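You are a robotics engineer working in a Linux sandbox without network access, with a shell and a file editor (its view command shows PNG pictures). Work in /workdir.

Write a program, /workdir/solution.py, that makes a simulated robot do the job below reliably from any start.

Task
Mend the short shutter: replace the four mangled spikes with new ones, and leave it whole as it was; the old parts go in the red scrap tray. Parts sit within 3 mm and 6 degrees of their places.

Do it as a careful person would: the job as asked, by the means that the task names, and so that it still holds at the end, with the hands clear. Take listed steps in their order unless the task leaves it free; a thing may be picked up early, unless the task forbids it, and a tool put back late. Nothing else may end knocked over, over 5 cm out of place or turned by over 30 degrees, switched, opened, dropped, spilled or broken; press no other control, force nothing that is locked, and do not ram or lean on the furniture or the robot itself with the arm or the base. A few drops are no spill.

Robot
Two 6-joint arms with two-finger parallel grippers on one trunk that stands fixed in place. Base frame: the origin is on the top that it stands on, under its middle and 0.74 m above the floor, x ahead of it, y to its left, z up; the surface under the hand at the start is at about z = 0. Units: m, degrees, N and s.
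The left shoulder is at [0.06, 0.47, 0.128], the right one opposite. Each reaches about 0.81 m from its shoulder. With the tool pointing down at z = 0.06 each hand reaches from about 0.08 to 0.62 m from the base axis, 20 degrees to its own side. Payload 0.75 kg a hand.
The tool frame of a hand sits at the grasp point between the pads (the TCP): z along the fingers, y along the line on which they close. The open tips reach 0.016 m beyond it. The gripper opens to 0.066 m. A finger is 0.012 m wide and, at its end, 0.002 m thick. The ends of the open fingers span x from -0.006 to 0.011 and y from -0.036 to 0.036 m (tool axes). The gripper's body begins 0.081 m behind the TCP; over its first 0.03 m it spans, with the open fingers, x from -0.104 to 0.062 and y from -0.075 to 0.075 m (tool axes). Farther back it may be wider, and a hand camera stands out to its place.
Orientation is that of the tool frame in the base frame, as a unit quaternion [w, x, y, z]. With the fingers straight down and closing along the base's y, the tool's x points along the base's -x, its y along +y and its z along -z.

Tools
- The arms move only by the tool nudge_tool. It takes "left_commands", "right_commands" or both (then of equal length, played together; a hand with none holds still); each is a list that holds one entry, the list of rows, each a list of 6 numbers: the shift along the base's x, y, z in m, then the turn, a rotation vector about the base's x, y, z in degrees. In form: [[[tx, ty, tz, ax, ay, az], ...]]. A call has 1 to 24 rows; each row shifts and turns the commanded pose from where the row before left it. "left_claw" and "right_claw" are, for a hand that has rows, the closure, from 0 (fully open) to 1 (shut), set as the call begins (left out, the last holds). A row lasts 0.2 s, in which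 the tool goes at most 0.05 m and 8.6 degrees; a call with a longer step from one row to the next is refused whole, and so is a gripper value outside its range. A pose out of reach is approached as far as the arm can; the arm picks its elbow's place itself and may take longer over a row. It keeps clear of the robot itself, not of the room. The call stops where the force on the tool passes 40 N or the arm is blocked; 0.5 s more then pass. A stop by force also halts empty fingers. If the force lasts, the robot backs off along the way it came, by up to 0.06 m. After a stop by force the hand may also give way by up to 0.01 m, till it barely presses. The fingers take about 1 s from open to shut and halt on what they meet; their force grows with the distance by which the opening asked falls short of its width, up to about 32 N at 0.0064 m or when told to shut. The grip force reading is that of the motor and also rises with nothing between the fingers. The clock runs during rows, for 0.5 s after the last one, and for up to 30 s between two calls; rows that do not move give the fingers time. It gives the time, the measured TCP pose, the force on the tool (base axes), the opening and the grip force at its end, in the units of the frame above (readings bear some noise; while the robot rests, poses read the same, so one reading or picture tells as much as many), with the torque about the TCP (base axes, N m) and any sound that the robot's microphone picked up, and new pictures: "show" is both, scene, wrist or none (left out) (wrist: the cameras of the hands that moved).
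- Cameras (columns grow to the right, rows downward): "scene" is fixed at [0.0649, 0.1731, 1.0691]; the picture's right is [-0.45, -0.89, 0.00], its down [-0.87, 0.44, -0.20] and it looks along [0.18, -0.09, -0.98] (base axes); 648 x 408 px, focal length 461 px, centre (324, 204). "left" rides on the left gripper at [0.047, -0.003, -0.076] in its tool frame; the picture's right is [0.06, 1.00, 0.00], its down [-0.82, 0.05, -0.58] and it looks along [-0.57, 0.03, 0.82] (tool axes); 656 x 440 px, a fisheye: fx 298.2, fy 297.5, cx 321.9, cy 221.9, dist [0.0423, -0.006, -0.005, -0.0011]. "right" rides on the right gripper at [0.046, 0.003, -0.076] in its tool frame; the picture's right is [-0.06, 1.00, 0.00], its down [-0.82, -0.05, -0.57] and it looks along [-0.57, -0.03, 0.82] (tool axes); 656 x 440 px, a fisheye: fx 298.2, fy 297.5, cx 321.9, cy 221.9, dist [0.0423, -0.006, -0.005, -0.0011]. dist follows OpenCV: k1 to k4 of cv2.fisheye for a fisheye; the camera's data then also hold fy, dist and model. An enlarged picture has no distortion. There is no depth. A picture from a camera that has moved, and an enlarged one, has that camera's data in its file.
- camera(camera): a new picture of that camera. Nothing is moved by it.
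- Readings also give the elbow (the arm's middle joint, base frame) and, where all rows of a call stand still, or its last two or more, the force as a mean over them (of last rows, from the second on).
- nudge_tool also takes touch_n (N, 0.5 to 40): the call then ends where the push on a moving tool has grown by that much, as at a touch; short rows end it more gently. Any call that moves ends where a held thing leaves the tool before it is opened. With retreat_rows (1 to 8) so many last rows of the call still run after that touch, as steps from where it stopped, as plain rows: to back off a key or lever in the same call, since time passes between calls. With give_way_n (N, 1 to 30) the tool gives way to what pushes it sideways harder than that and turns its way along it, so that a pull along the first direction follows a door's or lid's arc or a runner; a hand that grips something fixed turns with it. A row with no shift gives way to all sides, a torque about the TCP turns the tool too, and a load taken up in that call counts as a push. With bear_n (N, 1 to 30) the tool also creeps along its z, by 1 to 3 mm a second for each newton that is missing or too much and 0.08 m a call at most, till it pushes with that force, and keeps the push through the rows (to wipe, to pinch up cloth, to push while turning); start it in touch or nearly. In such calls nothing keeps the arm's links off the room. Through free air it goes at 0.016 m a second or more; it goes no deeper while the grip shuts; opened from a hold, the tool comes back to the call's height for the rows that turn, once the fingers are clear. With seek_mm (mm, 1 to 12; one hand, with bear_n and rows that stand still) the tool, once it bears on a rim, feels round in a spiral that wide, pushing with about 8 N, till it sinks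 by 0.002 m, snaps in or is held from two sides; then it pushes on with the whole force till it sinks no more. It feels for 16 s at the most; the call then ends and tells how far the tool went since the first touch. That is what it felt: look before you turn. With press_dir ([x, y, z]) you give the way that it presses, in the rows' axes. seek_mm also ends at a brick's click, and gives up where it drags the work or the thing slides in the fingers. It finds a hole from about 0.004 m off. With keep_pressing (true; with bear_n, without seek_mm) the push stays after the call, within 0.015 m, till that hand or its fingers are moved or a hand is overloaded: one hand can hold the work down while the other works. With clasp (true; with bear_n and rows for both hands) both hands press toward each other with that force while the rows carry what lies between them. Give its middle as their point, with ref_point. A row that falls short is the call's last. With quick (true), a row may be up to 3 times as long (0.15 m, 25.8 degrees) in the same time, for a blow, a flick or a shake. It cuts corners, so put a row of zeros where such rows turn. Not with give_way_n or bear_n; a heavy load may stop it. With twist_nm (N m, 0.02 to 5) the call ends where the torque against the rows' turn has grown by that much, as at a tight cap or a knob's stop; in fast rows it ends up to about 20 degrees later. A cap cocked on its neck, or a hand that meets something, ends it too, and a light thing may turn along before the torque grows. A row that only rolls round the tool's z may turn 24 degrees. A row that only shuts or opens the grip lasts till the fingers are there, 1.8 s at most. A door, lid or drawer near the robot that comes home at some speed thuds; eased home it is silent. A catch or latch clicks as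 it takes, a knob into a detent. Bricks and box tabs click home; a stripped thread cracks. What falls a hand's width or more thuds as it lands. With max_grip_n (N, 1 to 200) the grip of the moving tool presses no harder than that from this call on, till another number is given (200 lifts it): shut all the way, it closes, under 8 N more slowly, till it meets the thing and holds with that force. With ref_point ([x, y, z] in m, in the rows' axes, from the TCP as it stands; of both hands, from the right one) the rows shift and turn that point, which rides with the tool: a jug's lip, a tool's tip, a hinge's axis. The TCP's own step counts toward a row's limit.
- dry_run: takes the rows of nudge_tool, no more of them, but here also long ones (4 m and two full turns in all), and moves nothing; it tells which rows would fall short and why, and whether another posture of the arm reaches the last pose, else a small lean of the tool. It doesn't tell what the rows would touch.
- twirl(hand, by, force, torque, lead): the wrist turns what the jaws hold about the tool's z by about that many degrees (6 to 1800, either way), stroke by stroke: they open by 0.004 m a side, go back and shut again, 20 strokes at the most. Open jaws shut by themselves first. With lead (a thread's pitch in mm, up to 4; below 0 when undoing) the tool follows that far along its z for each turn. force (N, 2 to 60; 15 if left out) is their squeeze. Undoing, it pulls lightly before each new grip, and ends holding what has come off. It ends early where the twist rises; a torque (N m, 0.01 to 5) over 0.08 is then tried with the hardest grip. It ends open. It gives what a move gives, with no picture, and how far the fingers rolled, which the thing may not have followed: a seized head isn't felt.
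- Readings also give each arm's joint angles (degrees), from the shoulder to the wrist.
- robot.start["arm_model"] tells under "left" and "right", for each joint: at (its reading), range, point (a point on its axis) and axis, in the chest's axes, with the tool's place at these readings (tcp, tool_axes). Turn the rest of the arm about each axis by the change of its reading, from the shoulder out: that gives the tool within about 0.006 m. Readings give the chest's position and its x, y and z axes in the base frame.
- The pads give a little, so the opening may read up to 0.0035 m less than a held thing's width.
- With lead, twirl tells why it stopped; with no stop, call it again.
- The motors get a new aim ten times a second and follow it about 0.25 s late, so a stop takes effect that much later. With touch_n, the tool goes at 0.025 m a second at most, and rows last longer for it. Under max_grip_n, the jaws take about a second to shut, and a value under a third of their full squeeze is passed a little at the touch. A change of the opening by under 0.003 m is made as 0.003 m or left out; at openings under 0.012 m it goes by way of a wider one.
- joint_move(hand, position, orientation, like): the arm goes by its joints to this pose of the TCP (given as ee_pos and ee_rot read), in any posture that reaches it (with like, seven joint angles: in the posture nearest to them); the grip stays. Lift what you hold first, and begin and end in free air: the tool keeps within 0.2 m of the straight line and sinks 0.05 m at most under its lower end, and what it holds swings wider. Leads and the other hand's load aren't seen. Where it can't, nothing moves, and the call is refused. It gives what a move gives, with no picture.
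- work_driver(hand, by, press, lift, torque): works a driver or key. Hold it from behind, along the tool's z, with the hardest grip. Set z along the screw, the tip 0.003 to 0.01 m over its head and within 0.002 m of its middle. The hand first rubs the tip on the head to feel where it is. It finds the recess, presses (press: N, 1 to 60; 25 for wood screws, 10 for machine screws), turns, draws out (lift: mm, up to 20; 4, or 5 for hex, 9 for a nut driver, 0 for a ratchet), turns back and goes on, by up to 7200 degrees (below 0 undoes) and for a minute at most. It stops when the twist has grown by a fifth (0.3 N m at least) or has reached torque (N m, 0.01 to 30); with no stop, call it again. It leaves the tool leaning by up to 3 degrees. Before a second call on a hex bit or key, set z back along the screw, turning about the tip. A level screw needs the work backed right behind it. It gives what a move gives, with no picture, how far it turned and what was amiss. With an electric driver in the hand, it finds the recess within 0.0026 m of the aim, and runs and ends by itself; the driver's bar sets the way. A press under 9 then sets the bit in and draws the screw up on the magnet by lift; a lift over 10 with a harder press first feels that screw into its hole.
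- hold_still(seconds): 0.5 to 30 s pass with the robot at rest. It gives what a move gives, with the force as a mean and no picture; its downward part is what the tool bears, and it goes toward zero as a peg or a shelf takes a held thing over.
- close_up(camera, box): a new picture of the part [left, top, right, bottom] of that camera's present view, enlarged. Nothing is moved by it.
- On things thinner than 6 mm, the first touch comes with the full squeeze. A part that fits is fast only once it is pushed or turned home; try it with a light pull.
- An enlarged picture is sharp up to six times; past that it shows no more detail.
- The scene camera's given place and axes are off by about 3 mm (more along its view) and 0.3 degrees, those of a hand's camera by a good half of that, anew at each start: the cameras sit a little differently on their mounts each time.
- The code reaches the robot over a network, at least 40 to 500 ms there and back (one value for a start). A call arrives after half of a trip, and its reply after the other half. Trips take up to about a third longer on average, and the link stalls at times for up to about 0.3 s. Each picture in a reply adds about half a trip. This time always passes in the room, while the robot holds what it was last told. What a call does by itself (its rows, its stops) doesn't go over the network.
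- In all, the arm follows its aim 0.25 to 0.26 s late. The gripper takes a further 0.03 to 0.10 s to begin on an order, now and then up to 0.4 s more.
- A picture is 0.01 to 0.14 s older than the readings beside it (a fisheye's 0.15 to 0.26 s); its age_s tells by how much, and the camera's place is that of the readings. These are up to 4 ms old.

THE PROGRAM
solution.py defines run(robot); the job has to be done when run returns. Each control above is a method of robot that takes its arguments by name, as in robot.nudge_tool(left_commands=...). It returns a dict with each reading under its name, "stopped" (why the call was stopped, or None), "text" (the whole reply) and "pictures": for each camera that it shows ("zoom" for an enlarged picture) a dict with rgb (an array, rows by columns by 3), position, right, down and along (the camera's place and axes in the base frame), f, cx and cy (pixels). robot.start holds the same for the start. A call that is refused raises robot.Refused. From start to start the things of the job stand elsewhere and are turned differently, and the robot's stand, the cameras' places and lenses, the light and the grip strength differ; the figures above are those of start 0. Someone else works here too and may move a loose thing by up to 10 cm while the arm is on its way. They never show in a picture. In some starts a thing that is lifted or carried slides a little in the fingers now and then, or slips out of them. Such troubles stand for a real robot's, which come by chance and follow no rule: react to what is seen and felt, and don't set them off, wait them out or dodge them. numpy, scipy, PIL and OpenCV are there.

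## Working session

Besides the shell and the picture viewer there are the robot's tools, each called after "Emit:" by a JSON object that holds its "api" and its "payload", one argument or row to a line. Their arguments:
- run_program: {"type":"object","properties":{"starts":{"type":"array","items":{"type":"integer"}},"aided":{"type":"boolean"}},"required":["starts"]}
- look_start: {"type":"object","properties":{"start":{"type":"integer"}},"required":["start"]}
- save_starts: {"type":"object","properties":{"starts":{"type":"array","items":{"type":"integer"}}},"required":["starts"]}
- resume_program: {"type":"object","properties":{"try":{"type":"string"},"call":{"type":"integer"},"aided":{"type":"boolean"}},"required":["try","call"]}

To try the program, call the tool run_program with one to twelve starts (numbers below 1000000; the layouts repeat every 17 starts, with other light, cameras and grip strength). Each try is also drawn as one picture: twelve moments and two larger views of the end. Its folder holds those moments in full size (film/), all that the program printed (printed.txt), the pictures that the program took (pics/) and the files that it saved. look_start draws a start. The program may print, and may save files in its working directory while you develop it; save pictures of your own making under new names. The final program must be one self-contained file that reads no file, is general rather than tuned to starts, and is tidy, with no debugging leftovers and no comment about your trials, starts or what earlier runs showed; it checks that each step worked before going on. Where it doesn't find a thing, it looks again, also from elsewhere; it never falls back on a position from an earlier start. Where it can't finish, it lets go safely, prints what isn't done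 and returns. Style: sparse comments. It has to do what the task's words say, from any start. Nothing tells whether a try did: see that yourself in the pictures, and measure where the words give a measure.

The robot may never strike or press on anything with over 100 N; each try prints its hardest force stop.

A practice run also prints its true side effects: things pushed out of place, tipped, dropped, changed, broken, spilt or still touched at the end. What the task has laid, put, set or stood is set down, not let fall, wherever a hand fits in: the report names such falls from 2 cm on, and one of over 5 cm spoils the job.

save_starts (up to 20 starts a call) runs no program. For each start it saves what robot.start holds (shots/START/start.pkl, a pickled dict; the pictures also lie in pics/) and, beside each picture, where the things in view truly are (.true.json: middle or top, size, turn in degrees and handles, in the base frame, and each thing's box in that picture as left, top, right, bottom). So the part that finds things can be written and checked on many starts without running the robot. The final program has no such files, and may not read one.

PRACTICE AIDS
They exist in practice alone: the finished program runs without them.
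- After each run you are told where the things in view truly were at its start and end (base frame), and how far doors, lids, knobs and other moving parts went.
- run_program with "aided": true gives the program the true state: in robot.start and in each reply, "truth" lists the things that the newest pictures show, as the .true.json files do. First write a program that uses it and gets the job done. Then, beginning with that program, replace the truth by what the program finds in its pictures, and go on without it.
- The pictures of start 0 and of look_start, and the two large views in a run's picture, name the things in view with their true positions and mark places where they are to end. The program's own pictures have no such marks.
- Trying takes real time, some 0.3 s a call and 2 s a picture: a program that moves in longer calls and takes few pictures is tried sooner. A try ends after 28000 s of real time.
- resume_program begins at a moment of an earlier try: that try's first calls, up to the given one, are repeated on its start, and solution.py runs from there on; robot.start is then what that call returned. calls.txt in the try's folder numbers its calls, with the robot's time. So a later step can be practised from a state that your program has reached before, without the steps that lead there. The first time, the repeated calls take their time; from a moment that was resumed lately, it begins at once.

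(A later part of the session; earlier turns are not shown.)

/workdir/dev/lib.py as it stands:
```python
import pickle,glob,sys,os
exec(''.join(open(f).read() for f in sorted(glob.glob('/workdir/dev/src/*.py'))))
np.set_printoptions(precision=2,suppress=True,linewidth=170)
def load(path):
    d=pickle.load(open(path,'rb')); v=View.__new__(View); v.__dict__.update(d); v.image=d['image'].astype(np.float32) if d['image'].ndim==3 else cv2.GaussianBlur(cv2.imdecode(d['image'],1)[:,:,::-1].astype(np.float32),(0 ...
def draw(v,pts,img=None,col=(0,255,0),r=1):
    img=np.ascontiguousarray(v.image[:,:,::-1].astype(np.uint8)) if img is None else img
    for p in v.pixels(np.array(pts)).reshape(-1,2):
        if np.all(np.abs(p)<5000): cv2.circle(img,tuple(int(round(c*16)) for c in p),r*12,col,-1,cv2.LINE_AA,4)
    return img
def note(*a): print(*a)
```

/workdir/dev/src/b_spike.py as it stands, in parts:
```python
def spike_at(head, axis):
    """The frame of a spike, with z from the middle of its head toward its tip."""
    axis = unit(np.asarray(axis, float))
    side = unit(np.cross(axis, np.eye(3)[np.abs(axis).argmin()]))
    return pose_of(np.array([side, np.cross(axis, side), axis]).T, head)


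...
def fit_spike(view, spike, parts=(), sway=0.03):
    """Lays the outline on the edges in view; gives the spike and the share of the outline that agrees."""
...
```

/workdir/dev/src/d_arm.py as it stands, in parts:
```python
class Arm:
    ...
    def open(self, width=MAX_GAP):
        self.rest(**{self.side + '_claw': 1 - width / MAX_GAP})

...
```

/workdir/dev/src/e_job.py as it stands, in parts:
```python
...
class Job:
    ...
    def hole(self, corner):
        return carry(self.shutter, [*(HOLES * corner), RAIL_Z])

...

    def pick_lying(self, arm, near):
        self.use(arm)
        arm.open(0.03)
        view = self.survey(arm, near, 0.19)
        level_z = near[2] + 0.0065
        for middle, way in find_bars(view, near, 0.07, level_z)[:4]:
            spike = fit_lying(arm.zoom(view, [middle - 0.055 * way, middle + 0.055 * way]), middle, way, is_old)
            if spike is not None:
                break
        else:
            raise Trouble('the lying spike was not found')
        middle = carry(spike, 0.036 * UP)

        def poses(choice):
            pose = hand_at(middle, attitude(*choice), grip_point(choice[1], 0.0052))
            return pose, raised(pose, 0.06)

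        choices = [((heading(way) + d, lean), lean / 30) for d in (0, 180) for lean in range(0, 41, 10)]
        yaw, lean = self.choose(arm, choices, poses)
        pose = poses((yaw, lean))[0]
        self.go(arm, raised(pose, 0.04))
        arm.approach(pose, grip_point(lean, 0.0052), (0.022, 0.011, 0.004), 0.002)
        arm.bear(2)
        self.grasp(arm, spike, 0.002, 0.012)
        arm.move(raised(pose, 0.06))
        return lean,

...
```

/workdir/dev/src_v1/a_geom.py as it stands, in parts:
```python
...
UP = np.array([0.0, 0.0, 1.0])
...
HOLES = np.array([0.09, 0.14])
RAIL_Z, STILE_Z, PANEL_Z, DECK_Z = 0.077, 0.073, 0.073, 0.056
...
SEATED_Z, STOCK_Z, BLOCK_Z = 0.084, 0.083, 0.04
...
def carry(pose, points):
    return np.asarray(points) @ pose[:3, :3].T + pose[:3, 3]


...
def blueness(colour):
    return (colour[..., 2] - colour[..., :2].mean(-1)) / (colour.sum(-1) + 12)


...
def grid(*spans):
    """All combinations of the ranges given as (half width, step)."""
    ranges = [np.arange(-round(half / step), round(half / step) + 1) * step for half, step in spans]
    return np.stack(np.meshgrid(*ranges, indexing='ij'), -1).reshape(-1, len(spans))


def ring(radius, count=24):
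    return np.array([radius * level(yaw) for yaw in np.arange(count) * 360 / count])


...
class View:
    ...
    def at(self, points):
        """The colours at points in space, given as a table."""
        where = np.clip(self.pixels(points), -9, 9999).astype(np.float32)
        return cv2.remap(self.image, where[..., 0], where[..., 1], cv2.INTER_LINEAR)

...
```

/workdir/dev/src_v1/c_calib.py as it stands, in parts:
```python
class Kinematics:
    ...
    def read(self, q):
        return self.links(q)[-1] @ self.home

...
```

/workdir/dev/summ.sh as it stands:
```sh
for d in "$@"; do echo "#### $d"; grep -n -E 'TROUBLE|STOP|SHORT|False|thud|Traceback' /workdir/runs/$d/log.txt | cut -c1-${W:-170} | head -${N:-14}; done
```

Emit:
{"api": "run_program", "payload": {
  "starts": [20,22,24,28,30,31,32,33],
  "aided": true
}}

```text
start 20: the program ran to its end; ended at 493 s after 261 calls; force stops 0; side effects: none; picture: runs/014_start20/film.png
truly, at the start (base frame, m): short shutter middle [0.348, 0.1, 0.067], turned -90.0 degrees; blue spike middle [0.257, 0.407, 0.045], turned -103.0 degrees; blue spike middle [0.306, 0.396, 0.045], turned -103.0 degrees; blue spike middle [0.356, 0.384, 0.045], turned -103.0 degrees; blue spike middle [0.409, 0.371, 0.045], turned -103.0 degrees; mangled spike middle [0.258, 0.24, 0.046], turned -90.0 degrees; mangled spike middle [0.438, 0.24, 0.046], turned -90.0 degrees; mangled spike middle [0.258, -0.04, 0.046], turned -90.0 degrees; mangled spike middle [0.438, -0.04, 0.046], turned -90.0 degrees; spike tray top [0.269, -0.203, 0.004], turned -84.0 degrees; tank cover middle [0.433, -0.425, 0.02], turned -90.0 degrees; thumb nut middle [0.288, -0.452, 0.008], turned -90.0 degrees; thumb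 nut middle [0.288, -0.51, 0.008], turned -90.0 degrees; thumb nut middle [0.288, -0.394, 0.008], turned -90.0 degrees; paint tank middle [0.328, -0.645, 0.071], turned -90.0 degrees; thumb nut middle [0.288, -0.336, 0.008], turned -90.0 degrees
truly, at the end (base frame, m): short shutter middle [0.348, 0.1, 0.067], turned -90.0 degrees; blue spike middle [0.258, 0.24, 0.046], turned -85.0 degrees; blue spike middle [0.438, 0.24, 0.046], turned -65.0 degrees; blue spike middle [0.438, -0.04, 0.046], turned -179.0 degrees; blue spike middle [0.258, -0.04, 0.046], turned -138.0 degrees; mangled spike middle [0.27, -0.171, 0.011], turned 87.0 degrees; mangled spike middle [0.272, -0.189, 0.011], turned -105.0 degrees; mangled spike middle [0.259, -0.212, 0.011], turned -77.0 degrees; mangled spike middle [0.28, -0.23, 0.011], turned -96.0 degrees; spike tray top [0.269, -0.208, 0.004], turned -83.0 degrees; paint tank middle [0.328, -0.645, 0.071], turned -90.0 degrees; thumb nut middle [0.288, -0.51, 0.008], turned -90.0 degrees; thumb nut middle [0.288, -0.452, 0.008], turned -90.0 degrees; flat brown box inner wall middle [0.303, 0.546, 0.002], turned to -0.0 degrees (shut 90.0, open 0.0); drilled block middle [0.331, 0.388, 0.02], turned -104.0 degrees; flat brown box wall top middle [0.303, 0.575, 0.002], turned to -0.0 degrees (shut 90.0, open 0.0)
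truly, parts that move: flat brown box inner wall turns from 90 (shut) to 0 (open) degrees: -0 at the start, -0 to -0 on the way, -0 at the end; flat brown box wall top turns from 90 (shut) to 0 (open) degrees: -0 at the start, -0 to -0 on the way, -0 at the end; flat brown box front wall turns from 90 (shut) to 0 (open) degrees: -0 at the start, -0 to -0 on the way, -0 at the end; flat brown box left front ear turns from 90 (shut) to 0 (open) degrees: -0 at the start, -0 to -0 on the way, -0 at the end; flat brown box right front ear turns from 90 (shut) to 0 (open) degrees: -0 at the start, -0 to -0 on the way, -0 at the end

start 22: the program ran to its end; ended at 529 s after 261 calls; force stops 0; side effects: none; picture: runs/014_start22/film.png
truly, at the start (base frame, m): short shutter middle [0.348, 0.1, 0.067], turned -90.0 degrees; blue spike middle [0.28, 0.373, 0.045], turned -82.0 degrees; blue spike middle [0.329, 0.38, 0.045], turned -82.0 degrees; blue spike middle [0.38, 0.387, 0.045], turned -82.0 degrees; blue spike middle [0.434, 0.394, 0.045], turned -82.0 degrees; mangled spike middle [0.258, 0.24, 0.046], turned -90.0 degrees; mangled spike middle [0.438, 0.24, 0.046], turned -90.0 degrees; mangled spike middle [0.258, -0.04, 0.046], turned -90.0 degrees; mangled spike middle [0.438, -0.04, 0.046], turned -90.0 degrees; spike tray top [0.412, -0.212, 0.004], turned -87.0 degrees; tank cover middle [0.433, -0.425, 0.02], turned -90.0 degrees; thumb nut middle [0.288, -0.452, 0.008], turned -90.0 degrees; thumb nut middle [0.288, -0.51, 0.008], turned -90.0 degrees; thumb nut middle [0.288, -0.394, 0.008], turned -90.0 degrees; paint tank middle [0.328, -0.645, 0.071], turned -90.0 degrees; thumb nut middle [0.288, -0.336, 0.008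], turned -90.0 degrees
truly, at the end (base frame, m): short shutter middle [0.349, 0.101, 0.067], turned -90.0 degrees; blue spike middle [0.258, 0.24, 0.046], turned -153.0 degrees; blue spike middle [0.438, 0.24, 0.046], turned -93.0 degrees; blue spike middle [0.438, -0.04, 0.046], turned -84.0 degrees; blue spike middle [0.258, -0.04, 0.046], turned -162.0 degrees; mangled spike middle [0.403, -0.243, 0.011], turned 98.0 degrees; mangled spike middle [0.409, -0.183, 0.011], turned 93.0 degrees; mangled spike middle [0.411, -0.228, 0.011], turned -100.0 degrees; mangled spike middle [0.411, -0.205, 0.011], turned -95.0 degrees; spike tray top [0.41, -0.214, 0.004], turned -88.0 degrees; paint tank middle [0.328, -0.645, 0.071], turned -90.0 degrees; thumb nut middle [0.288, -0.51, 0.008], turned -90.0 degrees; flat brown box inner wall middle [0.303, 0.546, 0.002], turned to -0.0 degrees (shut 90.0, open 0.0); thumb nut middle [0.288, -0.452, 0.008], turned -90.0 degrees; drilled block middle [0.357, 0.382, 0.02], turned -83.0 degrees; flat brown box wall top middle [0.303, 0.575, 0.002], turned to -0.0 degrees (shut 90.0, open 0.0)
truly, parts that move: flat brown box inner wall turns from 90 (shut) to 0 (open) degrees: -0 at the start, -0 to -0 on the way, -0 at the end; flat brown box wall top turns from 90 (shut) to 0 (open) degrees: -0 at the start, -0 to -0 on the way, -0 at the end; flat brown box front wall turns from 90 (shut) to 0 (open) degrees: -0 at the start, -0 to -0 on the way, -0 at the end; flat brown box left front ear turns from 90 (shut) to 0 (open) degrees: -0 at the start, -0 to -0 on the way, -0 at the end; flat brown box right front ear turns from 90 (shut) to 0 (open) degrees: -0 at the start, -0 to -0 on the way, -0 at the end

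start 24: the program ran to its end; ended at 477 s after 260 calls; force stops 0; side effects: none; picture: runs/014_start24/film.png
truly, at the start (base frame, m): short shutter middle [0.348, 0.1, 0.067], turned -90.0 degrees; blue spike middle [0.256, 0.423, 0.045], turned -105.0 degrees; blue spike middle [0.304, 0.411, 0.045], turned -105.0 degrees; blue spike middle [0.354, 0.398, 0.045], turned -105.0 degrees; blue spike middle [0.407, 0.384, 0.045], turned -105.0 degrees; mangled spike middle [0.258, 0.24, 0.046], turned -90.0 degrees; mangled spike middle [0.438, 0.24, 0.046], turned -90.0 degrees; mangled spike middle [0.258, -0.04, 0.046], turned -90.0 degrees; mangled spike middle [0.438, -0.04, 0.046], turned -90.0 degrees; spike tray top [0.336, -0.221, 0.004], turned -90.0 degrees; tank cover middle [0.433, -0.425, 0.02], turned -90.0 degrees; thumb nut middle [0.288, -0.452, 0.008], turned -90.0 degrees; thumb nut middle [0.288, -0.51, 0.008], turned -90.0 degrees; thumb nut middle [0.288, -0.394, 0.008], turned -90.0 degrees; paint tank middle [0.328, -0.645, 0.071], turned -90.0 degrees; thumb nut middle [0.288, -0.336, 0.008], turned -90.0 degrees
truly, at the end (base frame, m): short shutter middle [0.349, 0.1, 0.067], turned -90.0 degrees; blue spike middle [0.258, 0.24, 0.046], turned 161.0 degrees; blue spike middle [0.438, 0.24, 0.046], turned -105.0 degrees; blue spike middle [0.438, -0.04, 0.046], turned 170.0 degrees; blue spike middle [0.258, -0.04, 0.046], turned -165.0 degrees; mangled spike middle [0.334, -0.249, 0.011], turned 97.0 degrees; mangled spike middle [0.333, -0.199, 0.011], turned 85.0 degrees; mangled spike middle [0.333, -0.235, 0.011], turned -104.0 degrees; mangled spike middle [0.334, -0.215, 0.011], turned -97.0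 degrees; spike tray top [0.336, -0.222, 0.004], turned -90.0 degrees; paint tank middle [0.328, -0.645, 0.071], turned -90.0 degrees; thumb nut middle [0.288, -0.51, 0.008], turned -90.0 degrees; drilled block middle [0.33, 0.404, 0.02], turned -105.0 degrees; thumb nut middle [0.288, -0.452, 0.008], turned -90.0 degrees; flat brown box inner wall middle [0.303, 0.546, 0.002], turned to -0.0 degrees (shut 90.0, open 0.0); flat brown box wall top middle [0.303, 0.575, 0.002], turned to -0.0 degrees (shut 90.0, open 0.0)
truly, parts that move: flat brown box inner wall turns from 90 (shut) to 0 (open) degrees: -0 at the start, -0 to -0 on the way, -0 at the end; flat brown box wall top turns from 90 (shut) to 0 (open) degrees: -0 at the start, -0 to -0 on the way, -0 at the end; flat brown box front wall turns from 90 (shut) to 0 (open) degrees: -0 at the start, -0 to -0 on the way, -0 at the end; flat brown box left front ear turns from 90 (shut) to 0 (open) degrees: -0 at the start, -0 to -0 on the way, -0 at the end; flat brown box right front ear turns from 90 (shut) to 0 (open) degrees: -0 at the start, -0 to -0 on the way, -0 at the end

start 28: the program ran to its end; ended at 494 s after 285 calls; force stops 0; side effects: none; picture: runs/014_start28/film.png
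truly, at the start (base frame, m): short shutter middle [0.348, 0.0, 0.067], turned -90.0 degrees; blue spike middle [0.256, 0.347, 0.045], turned -92.0 degrees; blue spike middle [0.306, 0.345, 0.045], turned -92.0 degrees; blue spike middle [0.358, 0.343, 0.045], turned -92.0 degrees; blue spike middle [0.412, 0.34, 0.045], turned -92.0 degrees; mangled spike middle [0.258, 0.14, 0.046], turned -90.0 degrees; mangled spike middle [0.438, 0.14, 0.046], turned -90.0 degrees; mangled spike middle [0.258, -0.14, 0.046], turned -90.0 degrees; mangled spike middle [0.438, -0.14, 0.046], turned -90.0 degrees; spike tray top [0.366, -0.333, 0.004], turned -93.0 degrees; drilled block middle [0.333, 0.344, 0.02], turned -92.0 degrees; flat brown box inner wall middle [0.303, 0.446, 0.002], turned to -0.0 degrees (shut 90.0, open 0.0); flat brown box wall top middle [0.303, 0.475, 0.002], turned to -0.0 degrees (shut 90.0, open 0.0); leaflet middle [0.628, 0.012, 0.133], turned -88.0 degrees; flat brown box front wall middle [0.303, 0.505, 0.002], turned to -0.0 degrees (shut 90.0, open 0.0); flat brown box right front ear middle [0.416, 0.506, 0.002], turned to -0.0 degrees (shut 90.0, open 0.0)
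truly, at the end (base frame, m): short shutter middle [0.348, 0.0, 0.067], turned -90.0 degrees; blue spike middle [0.258, 0.14, 0.046], turned -110.0 degrees; blue spike middle [0.438, 0.14, 0.046], turned -85.0 degrees; blue spike middle [0.258, -0.14, 0.046], turned -177.0 degrees; blue spike middle [0.438, -0.14, 0.046], turned 179.0 degrees; mangled spike middle [0.365, -0.357, 0.011], turned 95.0 degrees; mangled spike middle [0.374, -0.309, 0.011], turned 86.0 degrees; mangled spike middle [0.362, -0.345, 0.011], turned -93.0 degrees; mangled spike middle [0.368, -0.324, 0.011], turned -98.0 degrees; spike tray top [0.366, -0.333, 0.004], turned -93.0 degrees; thumb nut middle [0.288, -0.494, 0.008], turned -90.0 degrees; flat brown box front wall middle [0.303, 0.505, 0.002], turned to -0.0 degrees (shut 90.0, open 0.0); thumb nut middle [0.288, -0.552, 0.008], turned -90.0 degrees; thumb nut middle [0.288, -0.436, 0.008], turned -90.0 degrees; flat brown box wall top middle [0.303, 0.475, 0.002], turned to -0.0 degrees (shut 90.0, open 0.0); flat brown box inner wall middle [0.303, 0.446, 0.002], turned to -0.0 degrees (shut 90.0, open 0.0)
truly, parts that move: flat brown box inner wall turns from 90 (shut) to 0 (open) degrees: -0 at the start, -0 to -0 on the way, -0 at the end; flat brown box wall top turns from 90 (shut) to 0 (open) degrees: -0 at the start, -0 to -0 on the way, -0 at the end; flat brown box front wall turns from 90 (shut) to 0 (open) degrees: -0 at the start, -0 to -0 on the way, -0 at the end; flat brown box right front ear turns from 90 (shut) to 0 (open) degrees: -0 at the start, -0 to -0 on the way, -0 at the end; flat brown box left front ear turns from 90 (shut) to 0 (open) degrees: -0 at the start, -0 to -0 on the way, -0 at the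 end

start 30: the program ran to its end; ended at 174 s after 84 calls; force stops 1, the hardest at 42 N; side effects: worn spike is still touched; picture: runs/014_start30/film.png
truly, at the start (base frame, m): short shutter middle [0.348, 0.05, 0.067], turned -90.0 degrees; blue spike middle [0.262, 0.356, 0.045], turned -65.0 degrees; blue spike middle [0.307, 0.376, 0.045], turned -65.0 degrees; blue spike middle [0.354, 0.398, 0.045], turned -65.0 degrees; blue spike middle [0.404, 0.421, 0.045], turned -65.0 degrees; mangled spike middle [0.258, 0.19, 0.046], turned -90.0 degrees; mangled spike middle [0.438, 0.19, 0.046], turned -90.0 degrees; mangled spike middle [0.258, -0.09, 0.046], turned -90.0 degrees; mangled spike middle [0.438, -0.09, 0.046], turned -90.0 degrees; spike tray top [0.382, -0.274, 0.004], turned -80.0 degrees; tank cover middle [0.433, -0.475, 0.02], turned -90.0 degrees; thumb nut middle [0.288, -0.444, 0.008], turned -90.0 degrees; thumb nut middle [0.288, -0.502, 0.008], turned -90.0 degrees; thumb nut middle [0.288, -0.386, 0.008], turned -90.0 degrees; thumb nut middle [0.288, -0.56, 0.008], turned -90.0 degrees; paint tank middle [0.328, -0.695, 0.071], turned -90.0 degrees
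truly, at the end (base frame, m): short shutter middle [0.349, 0.05, 0.067], turned -90.0 degrees; blue spike middle [0.265, 0.358, 0.045], turned -66.0 degrees; blue spike middle [0.31, 0.378, 0.045], turned -66.0 degrees; blue spike middle [0.357, 0.4, 0.045], turned -66.0 degrees; blue spike middle [0.258, -0.09, 0.047], turned -107.0 degrees; mangled spike middle [0.258, 0.19, 0.046], turned -90.0 degrees; mangled spike middle [0.438, 0.19, 0.046], turned -90.0 degrees; mangled spike middle [0.382, -0.278, 0.011], turned -115.0 degrees; mangled spike middle [0.336, -0.502, 0.254], turned -114.0 degrees; spike tray top [0.383, -0.274, 0.004], turned -80.0 degrees; thumb nut middle [0.288, -0.502, 0.008], turned -90.0 degrees; thumb nut middle [0.288, -0.56, 0.008], turned -90.0 degrees; thumb nut middle [0.288, -0.444, 0.008], turned -90.0 degrees; flat brown box inner wall middle [0.303, 0.496, 0.002], turned to -0.0 degrees (shut 90.0, open 0.0); flat brown box wall top middle [0.303, 0.525, 0.002], turned to -0.0 degrees (shut 90.0, open 0.0); thumb nut middle [0.288, -0.386, 0.008], turned -90.0 degrees
truly, parts that move: flat brown box inner wall turns from 90 (shut) to 0 (open) degrees: -0 at the start, -0 to -0 on the way, -0 at the end; flat brown box wall top turns from 90 (shut) to 0 (open) degrees: -0 at the start, -0 to -0 on the way, -0 at the end; flat brown box front wall turns from 90 (shut) to 0 (open) degrees: -0 at the start, -0 to -0 on the way, -0 at the end; flat brown box left front ear turns from 90 (shut) to 0 (open) degrees: -0 at the start, -0 to -0 on the way, -0 at the end; flat brown box right front ear turns from 90 (shut) to 0 (open) degrees: -0 at the start, -0 to -0 on the way, -0 at the end; flat brown box right side turns from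 90 (shut) to 0 (open) degrees: -0 at the start, -0 to -0 on the way, -0 at the end
Not finished: stopped in row 1 (right hand): the force on the tool passed its limit at 42 N (the readings are from after the stop); the commanded pose is now the measured one

start 31: the program ran to its end; ended at 519 s after 290 calls; force stops 0; side effects: none; picture: runs/014_start31/film.png
truly, at the start (base frame, m): short shutter middle [0.348, 0.15, 0.067], turned -90.0 degrees; blue spike middle [0.397, 0.415, 0.045], turned -78.0 degrees; blue spike middle [0.446, 0.425, 0.045], turned -78.0 degrees; blue spike middle [0.497, 0.435, 0.045], turned -78.0 degrees; blue spike middle [0.55, 0.446, 0.045], turned -78.0 degrees; mangled spike middle [0.258, 0.29, 0.046], turned -90.0 degrees; mangled spike middle [0.438, 0.29, 0.046], turned -90.0 degrees; mangled spike middle [0.258, 0.01, 0.046], turned -90.0 degrees; mangled spike middle [0.438, 0.01, 0.046], turned -90.0 degrees; spike tray top [0.364, -0.181, 0.004], turned -95.0 degrees; paint tank middle [0.328, -0.595, 0.071], turned -90.0 degrees; thumb nut middle [0.288, -0.46, 0.008], turned -90.0 degrees; tank cover middle [0.433, -0.375, 0.02], turned -90.0 degrees; thumb nut middle [0.288, -0.402, 0.008], turned -90.0 degrees; thumb nut middle [0.288, -0.344, 0.008], turned -90.0 degrees; thumb nut middle [0.288, -0.286, 0.008], turned -90.0 degrees
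truly, at the end (base frame, m): short shutter middle [0.349, 0.151, 0.067], turned -90.0 degrees; blue spike middle [0.258, 0.29, 0.046], turned -118.0 degrees; blue spike middle [0.438, 0.29, 0.046], turned -106.0 degrees; blue spike middle [0.438, 0.01, 0.046], turned -155.0 degrees; blue spike middle [0.258, 0.01, 0.046], turned -152.0 degrees; mangled spike middle [0.36, -0.205, 0.011], turned 82.0 degrees; mangled spike middle [0.357, -0.221, 0.011], turned 74.0 degrees; mangled spike middle [0.359, -0.19, 0.011], turned -104.0 degrees; mangled spike middle [0.367, -0.168, 0.011], turned -93.0 degrees; spike tray top [0.364, -0.182, 0.004], turned -95.0 degrees; paint tank middle [0.328, -0.595, 0.071], turned -90.0 degrees; thumb nut middle [0.288, -0.46, 0.008], turned -90.0 degrees; flat brown box inner wall middle [0.303, 0.596, 0.002], turned to -0.0 degrees (shut 90.0, open 0.0); thumb nut middle [0.288, -0.402, 0.008], turned -90.0 degrees; flat brown box wall top middle [0.303, 0.625, 0.002], turned to -0.0 degrees (shut 90.0, open 0.0); flat brown box front wall middle [0.303, 0.655, 0.002], turned to -0.0 degrees (shut 90.0, open 0.0)
truly, parts that move: flat brown box inner wall turns from 90 (shut) to 0 (open) degrees: -0 at the start, -0 to -0 on the way, -0 at the end; flat brown box wall top turns from 90 (shut) to 0 (open) degrees: -0 at the start, -0 to -0 on the way, -0 at the end; flat brown box front wall turns from 90 (shut) to 0 (open) degrees: -0 at the start, -0 to -0 on the way, -0 at the end; flat brown box right front ear turns from 90 (shut) to 0 (open) degrees: -0 at the start, -0 to -0 on the way, -0 at the end; flat brown box left front ear turns from 90 (shut) to 0 (open) degrees: -0 at the start, -0 to -0 on the way, -0 at the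 end

start 32: the program ran to its end; ended at 611 s after 279 calls; force stops 0; side effects: none; picture: runs/014_start32/film.png
truly, at the start (base frame, m): short shutter middle [0.348, 0.1, 0.067], turned -90.0 degrees; blue spike middle [0.243, 0.442, 0.045], turned -114.0 degrees; blue spike middle [0.289, 0.422, 0.045], turned -114.0 degrees; blue spike middle [0.336, 0.401, 0.045], turned -114.0 degrees; blue spike middle [0.386, 0.378, 0.045], turned -114.0 degrees; mangled spike middle [0.258, 0.24, 0.046], turned -90.0 degrees; mangled spike middle [0.438, 0.24, 0.046], turned -90.0 degrees; mangled spike middle [0.258, -0.04, 0.046], turned -90.0 degrees; mangled spike middle [0.438, -0.04, 0.046], turned -90.0 degrees; spike tray top [0.416, -0.238, 0.004], turned -84.0 degrees; tank cover middle [0.433, -0.425, 0.02], turned -90.0 degrees; thumb nut middle [0.288, -0.452, 0.008], turned -90.0 degrees; thumb nut middle [0.288, -0.51, 0.008], turned -90.0 degrees; thumb nut middle [0.288, -0.394, 0.008], turned -90.0 degrees; paint tank middle [0.328, -0.645, 0.071], turned -90.0 degrees; thumb nut middle [0.288, -0.336, 0.008], turned -90.0 degrees
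truly, at the end (base frame, m): short shutter middle [0.348, 0.1, 0.067], turned -90.0 degrees; blue spike middle [0.258, 0.24, 0.046], turned -93.0 degrees; blue spike middle [0.438, 0.24, 0.046], turned -180.0 degrees; blue spike middle [0.438, -0.04, 0.046], turned -111.0 degrees; blue spike middle [0.258, -0.04, 0.046], turned -169.0 degrees; mangled spike middle [0.413, -0.262, 0.011], turned 104.0 degrees; mangled spike middle [0.412, -0.208, 0.011], turned 95.0 degrees; mangled spike middle [0.418, -0.247, 0.011], turned -81.0 degrees; mangled spike middle [0.418, -0.233, 0.011], turned -90.0 degrees; spike tray top [0.418, -0.239, 0.004], turned -83.0 degrees; drilled block middle [0.314, 0.413, 0.02], turned -113.0 degrees; paint tank middle [0.328, -0.645, 0.071], turned -90.0 degrees; flat brown box inner wall middle [0.303, 0.546, 0.002], turned to -0.0 degrees (shut 90.0, open 0.0); thumb nut middle [0.288, -0.51, 0.008], turned -90.0 degrees; thumb nut middle [0.288, -0.452, 0.008], turned -90.0 degrees; flat brown box wall top middle [0.303, 0.575, 0.002], turned to -0.0 degrees (shut 90.0, open 0.0)
truly, parts that move: flat brown box inner wall turns from 90 (shut) to 0 (open) degrees: -0 at the start, -0 to -0 on the way, -0 at the end; flat brown box wall top turns from 90 (shut) to 0 (open) degrees: -0 at the start, -0 to -0 on the way, -0 at the end; flat brown box front wall turns from 90 (shut) to 0 (open) degrees: -0 at the start, -0 to -0 on the way, -0 at the end; flat brown box left front ear turns from 90 (shut) to 0 (open) degrees: -0 at the start, -0 to -0 on the way, -0 at the end; flat brown box right front ear turns from 90 (shut) to 0 (open) degrees: -0 at the start, -0 to -0 on the way, -0 at the end

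start 33: the program crashed; ended at 166 s after 86 calls; force stops 0; side effects: none; picture: runs/014_start33/film.png
truly, at the start (base frame, m): short shutter middle [0.348, 0.0, 0.067], turned -90.0 degrees; blue spike middle [0.188, 0.319, 0.045], turned -108.0 degrees; blue spike middle [0.235, 0.304, 0.045], turned -108.0 degrees; blue spike middle [0.285, 0.289, 0.045], turned -108.0 degrees; blue spike middle [0.337, 0.272, 0.045], turned -108.0 degrees; mangled spike middle [0.258, 0.14, 0.046], turned -90.0 degrees; mangled spike middle [0.438, 0.14, 0.046], turned -90.0 degrees; mangled spike middle [0.258, -0.14, 0.046], turned -90.0 degrees; mangled spike middle [0.438, -0.14, 0.046], turned -90.0 degrees; spike tray top [0.254, -0.31, 0.004], turned -104.0 degrees; drilled block middle [0.261, 0.296, 0.02], turned -108.0 degrees; flat brown box inner wall middle [0.303, 0.446, 0.002], turned to -0.0 degrees (shut 90.0, open 0.0); red scrap tray middle [0.254, -0.31, 0.014], turned -104.0 degrees; leaflet middle [0.639, 0.11, 0.133], turned -88.0 degrees; flat brown box wall top middle [0.303, 0.475, 0.002], turned to -0.0 degrees (shut 90.0, open 0.0); flat brown box front wall middle [0.303, 0.505, 0.002], turned to -0.0 degrees (shut 90.0, open 0.0)
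truly, at the end (base frame, m): short shutter middle [0.348, 0.0, 0.067], turned -90.0 degrees; blue spike middle [0.188, 0.319, 0.045], turned -108.0 degrees; blue spike middle [0.235, 0.304, 0.045], turned -108.0 degrees; blue spike middle [0.285, 0.288, 0.045], turned -108.0 degrees; blue spike middle [0.258, -0.14, 0.047], turned -176.0 degrees; mangled spike middle [0.258, 0.14, 0.046], turned -90.0 degrees; mangled spike middle [0.438, 0.14, 0.046], turned -90.0 degrees; mangled spike middle [0.244, -0.325, 0.011], turned -108.0 degrees; mangled spike middle [0.256, -0.295, 0.011], turned -107.0 degrees; spike tray top [0.255, -0.31, 0.004], turned -104.0 degrees; red scrap tray middle [0.255, -0.31, 0.014], turned -104.0 degrees; flat brown box front wall middle [0.303, 0.505, 0.002], turned to -0.0 degrees (shut 90.0, open 0.0); flat brown box wall top middle [0.303, 0.475, 0.002], turned to -0.0 degrees (shut 90.0, open 0.0); flat brown box inner wall middle [0.303, 0.446, 0.002], turned to -0.0 degrees (shut 90.0, open 0.0); flat brown box left front ear middle [0.19, 0.506, 0.002], turned to -0.0 degrees (shut 90.0, open 0.0); thumb nut middle [0.288, -0.436, 0.008], turned -90.0 degrees
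truly, parts that move: flat brown box inner wall turns from 90 (shut) to 0 (open) degrees: -0 at the start, -0 to -0 on the way, -0 at the end; flat brown box wall top turns from 90 (shut) to 0 (open) degrees: -0 at the start, -0 to -0 on the way, -0 at the end; flat brown box front wall turns from 90 (shut) to 0 (open) degrees: -0 at the start, -0 to -0 on the way, -0 at the end; flat brown box left front ear turns from 90 (shut) to 0 (open) degrees: -0 at the start, -0 to -0 on the way, -0 at the end; flat brown box right front ear turns from 90 (shut) to 0 (open) degrees: -0 at the start, -0 to -0 on the way, -0 at the end
Traceback (most recent call last):
  File "solution.py", line 1313, in run
    job.mend()
    ~~~~~~~~^^
  File "solution.py", line 1298, in mend
    self.persist(self.insert, self.right, far)
    ~~~~~~~~~~~~^^^^^^^^^^^^^^^^^^^^^^^^^^^^^^
  File "solution.py", line 973, in persist
    return step(*details)
  File "solution.py", line 1365, in g
    return f(self, *a, **k)
  File "solution.py", line 1235, in insert
    yaw = self.choose(arm, [(arm.bearing(hole) + d, (d / 60) ** 2) for d in (0, -25, 25, -50, 50)],
  File "solution.py", line 952, in choose
    choice = arm.easiest(choices, poses)
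  File "solution.py", line 768, in easiest
    total = cost + self.effort(*poses(choice))
                                ~~~~~^^^^^^^^
  File "solution.py", line 1236, in <lambda>
    lambda yaw: [upright(arm.held, hole, yaw, height) for height in (0.03, -0.065)])
                 ~~~~~~~^^^^^^^^^^^^^^^^^^^^^^^^^^^^^
  File "solution.py", line 915, in upright
    rotation = attitude(yaw, swing_of(held))
                             ~~~~~~~~^^^^^^
  File "solution.py", line 381, in swing_of
    return np.degrees(np.arctan2(held[0, 2], held[2, 2]))
                                 ~~~~^^^^^^
TypeError: 'NoneType' object is not subscriptable
```

```bash
cd /workdir/dev; N=8 sh summ.sh 014_start20 014_start22 014_start24 014_start28 014_start31 014_start32 | grep -v False; echo; grep -v truth ../runs/014_start30/log.txt | tail -32 | cut -c1-150; echo;  grep -v truth ../runs/014_start33/log.txt | tail -7 | cut -c1-150
```

```text
#### 014_start20
#### 014_start22
#### 014_start24
#### 014_start28
#### 014_start31
120:TROUBLE pull the spike does not come out
319:TROUBLE insert the spike does not go in
#### 014_start32
329:    203 l t 446.30 n 14 p [263.2 236.6 113.9] yaw -49 ln 0.7 F [1.8, -2.1, 3.0] g 0.00 HEARD pop STOP stopped in row 10 (left hand): the held thing left the tool; the
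330:TROUBLE pull the spike slipped out of the fingers

    61 l t 124.40 n 23 p [301.7 497.6 295. ] yaw -0 ln 5.8 F [-7.1, -2.8, -7.4] g 0.03   
    62 r t 125.30 n 1 p [ 305.  -498.6  285.1] yaw -0 ln 5.0 F [-3.8, 0.3, -2.9] g 0.03   
    63 r t 129.70 n 18 p [434.4 -87.6 125.4] yaw 46 ln 4.8 F [2.3, 2.1, 5.1] g 0.03   
    64 r t 130.60 n 1 p [434.2 -87.7 123.8] yaw 46 ln 4.7 F [2.7, 2.2, 6.2] g 0.03   
  look v015_r True 140 0.91 [ 0.07 -0.09  0.87 -0.06 -0.02 -0.05] 1.37
  zoom v016_z
seated [0.26 0.41 1.14] 1.00 45.37 5
    66 r t 132.50 n 3 p [439.  -85.7 118. ] yaw 46 ln 5.7 F [1.9, 3.6, 5.6] g 0.03   
    67 r t 133.70 n 2 p [439.1 -86.  103.1] yaw 45 ln 6.0 F [-3.1, -2.4, 1.5] g 0.03   
    68 r t 134.60 n 1 p [439.3 -85.9 100.5] yaw 45 ln 6.2 F [2.1, 2.8, 4.8] g 0.03   
approached [0.41 0.38 6.24] [-0.91  0.79  0.22] [43.97 34.81 62.97  2.69 76.56 -2.  ]
    69 r t 136.70 n 7 p [438.9 -86.1  94.8] yaw 45 ln 6.2 F [-0.1, -1.1, 6.2] g 0.03   
    70 r t 137.80 n 1 p [438.8 -86.1  94.8] yaw 45 ln 6.2 F [6.7, 5.7, 10.4] g 0.02   
    71 r t 141.30 n 14 p [439.2 -85.8 125.4] yaw 45 ln 4.0 F [-14.7, -14.7, -4.6] g 0.02 HEARD pop  
    72 r t 143.70 n 8 p [439.9 -85.7 181.2] yaw 46 ln 4.9 F [-16.3, -16.7, -8.6] g 0.02   
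== scrap right None
    73 r t 146.60 n 11 p [ 368.4 -303.8  220.6] yaw 70 ln 10.7 F [12.4, 5.1, 5.7] g 0.02   
    74 r t 147.50 n 1 p [ 368.  -304.   220.7] yaw 70 ln 10.7 F [11.9, 4.9, 5.2] g 0.02   
  look v017_r True 304 0.98 [-0.35  0.2   0.13  0.   -0.03 -0.01] 0.18
== lay right [ 0.44 -0.28  0.  ] 351.00
    75 r t 153.70 n 24 p [ 385.8 -272.7  194.3] yaw -9 ln 45.6 F [8.3, 9.4, 1.7] g 0.02   
    76 r t 155.20 n 4 p [ 385.  -273.3  110.9] yaw -10 ln 45.2 F [-0.1, 2.4, 5.9] g 0.02   
    77 r t 156.70 n 4 p [ 386.9 -272.    84.4] yaw -9 ln 45.0 F [0.8, 0.9, 4.6] g 0.02   
    78 r t 158.10 n 1 p [ 387.  -271.9   82.9] yaw -9 ln 44.8 F [-2.0, -0.1, 3.5] g 0.02   
    79 r t 161.30 n 12 p [ 360.3 -267.    55.1] yaw -9 ln 29.5 F [-7.2, -6.4, 1.4] g 0.02   
    80 r t 164.00 n 10 p [ 354.  -264.    36.8] yaw -9 ln 18.5 F [-8.2, -7.2, 17.3] g 0.02   
    81 r t 165.10 n 2 p [ 354.  -264.1   36.4] yaw -9 ln 18.3 F [-1.6, -4.3, 34.3] g 0.02   
    82 r t 166.20 n 1 p [ 354.3 -263.7   36.9] yaw -9 ln 18.3 F [-2.1, -1.8, 1.6] g 0.02  STOP stopped in row 1 (right hand): the force on the tool pa
== withdraw right
    83 r t 170.10 n 16 p [ 356.7 -262.6  194.3] yaw -9 ln 19.8 F [1.1, 0.7, -7.5] g 0.02   
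== park right
    84 r t 173.50 n 13 p [ 301.4 -498.   281.9] yaw 0 ln 5.2 F [-7.7, 2.5, -8.9] g 0.02   

== pull right (-1, -1) 25
    83 r t 160.80 n 1 p [ 226.2 -280.9   54.9] yaw -15 ln 16.9 F [-0.9, -0.3, -9.0] g 0.03   
    84 r t 165.40 n 20 p [ 265.5 -133.6  128.6] yaw 59 ln 23.7 F [2.0, 0.8, 6.2] g 0.03   
    85 r t 166.20 n 1 p [ 265.5 -133.7  127.6] yaw 59 ln 23.5 F [1.8, 1.1, 5.4] g 0.03   
  look v018_r True 281 0.99 [-0.21 -0.64 -0.6   0.17  0.    0.08] 2.90
  zoom v019_z
== insert right (1, -1)
```

```bash
cd /workdir/dev; sed -n '104,122p' ../runs/014_start31/log.txt | grep -v truth| cut -c1-130; echo; sed -n '300,320p' ../runs/014_start31/log.txt | grep -v truth| cut -c1-130; echo; sed -n '318,352p' ../runs/014_start32/log.txt | cut -c1-130; python3 - <<'EOF'
from lib import *
ims=[]
for f in ['014_start33/v019_z','014_start30/v017_r']:
    v=load('../runs/'+f+'.pkl'); i=v.image[:,:,::-1].astype(np.uint8); ims.append(cv2.resize(i,(int(i.shape[1]*440/i.shape[0]),440)))
cv2.imwrite('/tmp/m.png',np.hstack(ims))
EOF
```

```text
== pull right (1, -1)
== park left
    62 l t 116.50 n 20 p [302.4 498.4 292.5] yaw 0 ln 5.7 F [-8.0, -1.9, -8.4] g 0.03   
    63 r t 117.60 n 1 p [ 305.1 -495.9  287.6] yaw -0 ln 4.7 F [-1.4, -0.1, -2.0] g 0.03   
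    64 r t 122.30 n 20 p [429.3   3.3 121.4] yaw 52 ln 24.4 F [0.7, 0.3, 4.9] g 0.03   
    65 r t 123.20 n 1 p [429.    3.5 120.2] yaw 52 ln 24.3 F [-2.8, -3.0, 2.9] g 0.03   
  look v015_r True 137 0.81 [-1.28 -1.16 -0.76 -0.14 -0.07 -0.04] 5.49
  zoom v016_z
seated [-0.66  0.16  0.62] 1.00 52.02 25
    67 r t 125.20 n 5 p [429.8   6.7 103.8] yaw 52 ln 26.6 F [2.5, 4.4, 4.6] g 0.03   
    68 r t 126.20 n 2 p [430.4   6.6 100.2] yaw 52 ln 26.9 F [0.1, 1.1, 3.2] g 0.03   
approached [-1.47  0.17  4.49] [-1.43  1.27 -0.1 ] [50.82 35.78 65.48  2.61 52.09 -1.2 ]
    69 r t 128.20 n 7 p [431.9   7.4  96.3] yaw 52 ln 27.8 F [2.3, 5.1, 8.4] g 0.03   
    70 r t 129.40 n 1 p [432.1   7.5  96.3] yaw 52 ln 28.1 F [6.6, 8.9, 11.1] g 0.02   
    71 r t 132.90 n 14 p [431.    6.  107.5] yaw 52 ln 22.3 F [-4.0, -4.5, -6.8] g 0.02 HEARD pop  
TROUBLE pull the spike does not come out
== withdraw right
    72 r t 133.90 n 1 p [430.9   5.8 107.8] yaw 52 ln 22.3 F [4.2, 6.4, -2.3] g 0.03   

== insert left (1, 1)
    189 l t 345.30 n 8 p [428.3 279.4 192.5] yaw -26 ln 26.8 F [-0.2, 1.3, 5.2] g 0.02   
    190 l t 346.10 n 1 p [428.2 279.2 192.3] yaw -26 ln 26.8 F [0.0, 1.3, 4.8] g 0.02   
  look v035_l True 287 0.86 [-0.7  -0.8  -0.03 -0.01 -0.15 -0.  ] 4.28
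  zoom v036_z
held [3.74 0.25 6.16] 25.05 1.60 0.99 0.81
hole [ 0.6   0.51 -0.  ]
    192 l t 347.60 n 2 p [432.5 285.9 189. ] yaw -26 ln 26.6 F [0.4, -1.2, 6.4] g 0.02   
    193 l t 348.90 n 3 p [431.4 288.4 175. ] yaw -26 ln 26.9 F [1.9, -1.7, 3.8] g 0.02   
    194 l t 349.90 n 2 p [431.7 289.5 169.5] yaw -26 ln 27.3 F [1.5, 0.1, 5.3] g 0.02   
    195 l t 350.70 n 1 p [431.1 288.  169.2] yaw -26 ln 27.3 F [-1.5, -0.6, 2.8] g 0.02   
approached [ 0.06 -0.86  6.08] [ 1.01  1.96 -0.08] [ 24.99  -2.02 108.31   0.4   49.41  -0.4 ]
    196 l t 351.80 n 2 p [433.9 287.4 157.2] yaw -26 ln 25.5 F [-8.3, 4.0, -1.7] g 0.02   
entry [ 0.47 -0.32 -5.93]
    197 l t 357.00 n 23 p [436.5 286.2 126.1] yaw -26 ln 25.7 F [-0.5, -1.3, 7.2] g 0.02   
depth [  3.09  -1.84 -37.02]
    198 l t 360.00 n 12 p [435.7 286.4 113.5] yaw -26 ln 25.9 F [-1.6, -1.2, 9.7] g 0.02   
depth [  2.76  -1.63 -49.72]
TROUBLE insert the spike does not go in
== withdraw left

    196 l t 433.60 n 1 p [263.6 240.  128.6] yaw -49 ln 1.3 F [1.2, -1.2, 5.3] g 0.03   
    truth [('b', [0.242, 0.441, 0.045], 3), ('m', [0.412, -0.208, 0.011], 86), ('m', [0.418, -0.252, 0.011], 85), ('m', [0.418, -0
  look v039_l True 241 0.95 [ 0.35 -0.22  0.19  0.02  0.1  -0.04] 1.51
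  zoom v040_z
seated [ 0.45 -0.08  1.43] 1.00 -48.91 0
    198 l t 436.40 n 4 p [263.5 235.3 116.3] yaw -49 ln 0.8 F [1.2, -0.3, 5.7] g 0.03   
    199 l t 437.90 n 3 p [263.1 236.7 104.2] yaw -49 ln 2.1 F [1.4, -2.3, 6.7] g 0.03   
    200 l t 439.20 n 2 p [263.4 236.8  97.9] yaw -49 ln 0.4 F [-7.7, 9.1, -2.6] g 0.03   
approached [-0.13  0.09  4.41] [ 0.3   0.24 -0.39] [ 49.82  -4.12 120.89  -0.69  62.41   2.3 ]
    201 l t 441.60 n 7 p [265.2 234.6  94.8] yaw -49 ln 0.4 F [0.5, 0.9, 5.9] g 0.03   
    202 l t 443.10 n 1 p [265.3 234.4  94.4] yaw -49 ln 0.6 F [0.9, -1.0, 10.1] g 0.02   
    203 l t 446.30 n 14 p [263.2 236.6 113.9] yaw -49 ln 0.7 F [1.8, -2.1, 3.0] g 0.00 HEARD pop STOP stopped in row 10 (left hand
TROUBLE pull the spike slipped out of the fingers
== withdraw left
    204 l t 447.90 n 1 p [263.4 236.7 113.8] yaw -49 ln 0.7 F [0.9, -0.9, 1.8] g 0.03   
    205 l t 450.00 n 5 p [263.  236.  161.2] yaw -49 ln 0.6 F [1.2, 0.4, -8.1] g 0.03   
== pull left (-1, 1)
    206 l t 451.60 n 1 p [263.4 235.5 163.7] yaw -49 ln 0.2 F [2.9, -1.5, -4.7] g 0.03   
    207 l t 453.20 n 3 p [262.8 237.7 132.7] yaw -49 ln 0.3 F [1.0, -0.1, 6.0] g 0.03   
    208 l t 454.40 n 1 p [262.6 237.7 131. ] yaw -49 ln 0.3 F [0.6, -0.3, 6.3] g 0.03   
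    truth [('b', [0.242, 0.441, 0.045], 3), ('m', [0.258, 0.24, 0.047], 0), ('m', [0.412, -0.208, 0.011], 86), ('m', [0.418, -0.25
  look v041_l True 252 0.96 [0.38 0.09 0.17 0.03 0.04 0.  ] 1.78
  zoom v042_z
seated [ 0.51 -0.17  2.84] 1.00 -48.91 0
    210 l t 457.10 n 4 p [263.5 237.7 116.1] yaw -49 ln 1.4 F [2.0, -2.8, 5.7] g 0.03   
    211 l t 458.50 n 2 p [262.7 236.5 104.6] yaw -49 ln 0.2 F [-0.4, 0.7, 5.8] g 0.03   
    212 l t 459.90 n 2 p [264.  236.6  98.1] yaw -49 ln 1.2 F [0.3, -2.0, 6.0] g 0.03   
approached [ 0.61 -0.18  4.5 ] [0.84 0.82 0.32] [ 49.87  -4.54 121.38  -0.82  61.51   1.7 ]
    213 l t 462.30 n 7 p [264.1 236.7  94.4] yaw -49 ln 1.5 F [1.1, -3.4, 15.9] g 0.03   
    214 l t 464.10 n 1 p [264.1 236.7  94.4] yaw -49 ln 1.6 F [1.0, 0.0, 12.9] g 0.02   
    215 l t 467.90 n 14 p [262.6 237.  125.7] yaw -49 ln 1.0 F [1.3, -0.4, -7.8] g 0.02   
    216 l t 470.30 n 7 p [263.7 236.2 180.3] yaw -49 ln 0.5 F [0.0, -0.8, -8.6] g 0.02   
== lay left [ 0.35 -0.    0.07] -90.03
    217 l t 474.10 n 14 p [352.   55.7 170.8] yaw -90 ln 45.2 F [2.1, 0.5, 4.8] g 0.02   
    218 l t 475.80 n 3 p [349.7  56.9 150.3] yaw -90 ln 44.8 F [2.3, -0.9, 6.2] g 0.02   
```

View /tmp/m.png

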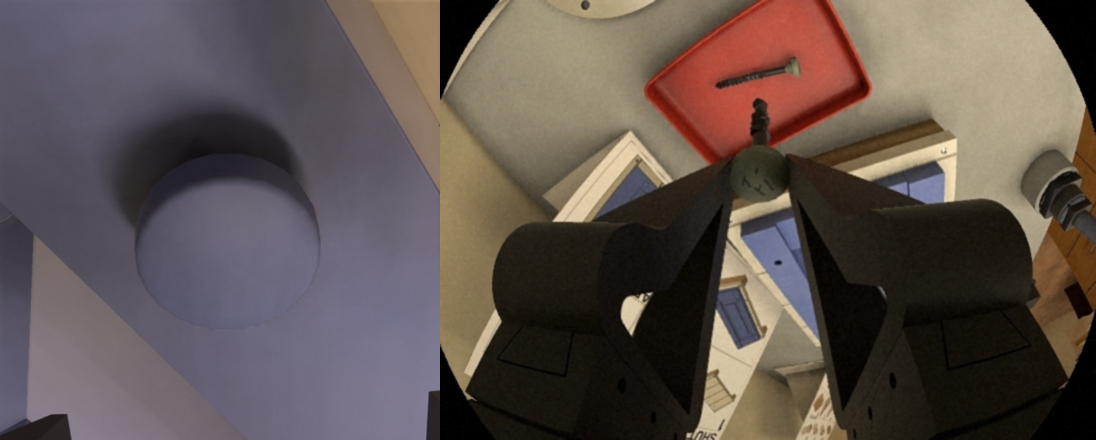

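```bash
cd /workdir/dev; cat > t_state.py <<'EOF'
from lib import *
import collections
R=collections.defaultdict(list)
for run in sorted(glob.glob('../runs/01[2-4]*')):
    L=open(run+'/log.txt').read().split('\n'); step=None
    for i,l in enumerate(L):
        if l.startswith('== ') and l.split()[1] in('pull','insert','press','fetch','pick_lying'): step=l.split()[1]; arg=l
        if l.startswith('  look'): sh=l.split()[1]
        if l.startswith('  zoom') and step in('pull','insert','press'):
            v=load(f'{run}/{l.split()[1]}.pkl'); S=pickle.load(open(f'{run}/{sh}.pkl','rb'))['shutter']
            c=eval(arg[arg.index('('):arg.index(')')+1]); hole=carry(S,[*(HOLES*c),RAIL_Z]); head=np.r_[hole[:2],SEATED_Z]
            places = hole + grid((0.004, 0.0004), (0.004, 0.0004), (0, 1))
            inner, outer = (v.at(places[:, None] + ring(radius)).mean(-1) for radius in (0.003, 0.0056))
            d = np.clip(1 - inner / (np.median(outer, axis=1, keepdims=True) + 5), 0, 0.5).mean(1)-np.clip(1 - outer / (np.median(outer, axis=1, keepdims=True) + 5), 0, 0.5).mean(1)
            sp,share=fit_spike(v,spike_at(head,-UP),sway=0.001)
            col=v.at([carry(sp,ring(0.005)-0.003*UP)])[0].mean(0)
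            R[step].append([d.max(),share,blueness(col),*(1000*(sp[:3,3]-head)),col[1]/col[0]])
for k,a in R.items():
    a=np.array(a); print(k,len(a)); print(np.percentile(a,[0,3,50,97,100],axis=0))
EOF
python3 t_state.py
```

```text
pull 58
[[ 0.07  0.85 -0.12 -0.84 -0.62  0.61  0.87]
 [ 0.07  0.89 -0.12 -0.82 -0.52  0.69  0.88]
 [ 0.13  1.   -0.1  -0.07  0.1   1.43  0.92]
 [ 0.22  1.    0.06  0.47  0.47  2.43  1.  ]
 [ 0.27  1.    0.08  0.56  0.75  2.69  1.  ]]
insert 68
[[ 0.43  0.03  0.03 -1.78 -2.46 -5.04  0.95]
 [ 0.44  0.08  0.04 -1.42 -2.02 -3.87  0.96]
 [ 0.46  0.18  0.06  0.09 -0.05 -0.27  0.98]
 [ 0.47  0.44  0.08  1.22  2.2   4.72  1.02]
 [ 0.47  0.46  0.09  1.66  2.78  5.23  1.03]]
press 48
[[ 0.03  0.41  0.04 -0.39 -1.51 -1.25  0.92]
 [ 0.04  0.49  0.05 -0.3  -1.4  -1.15  0.95]
 [ 0.06  0.9   0.07  0.71 -0.19  0.83  1.  ]
 [ 0.17  0.97  0.09  1.61  1.35  2.62  1.04]
 [ 0.21  1.    0.09  1.89  1.52  2.71  1.07]]
```

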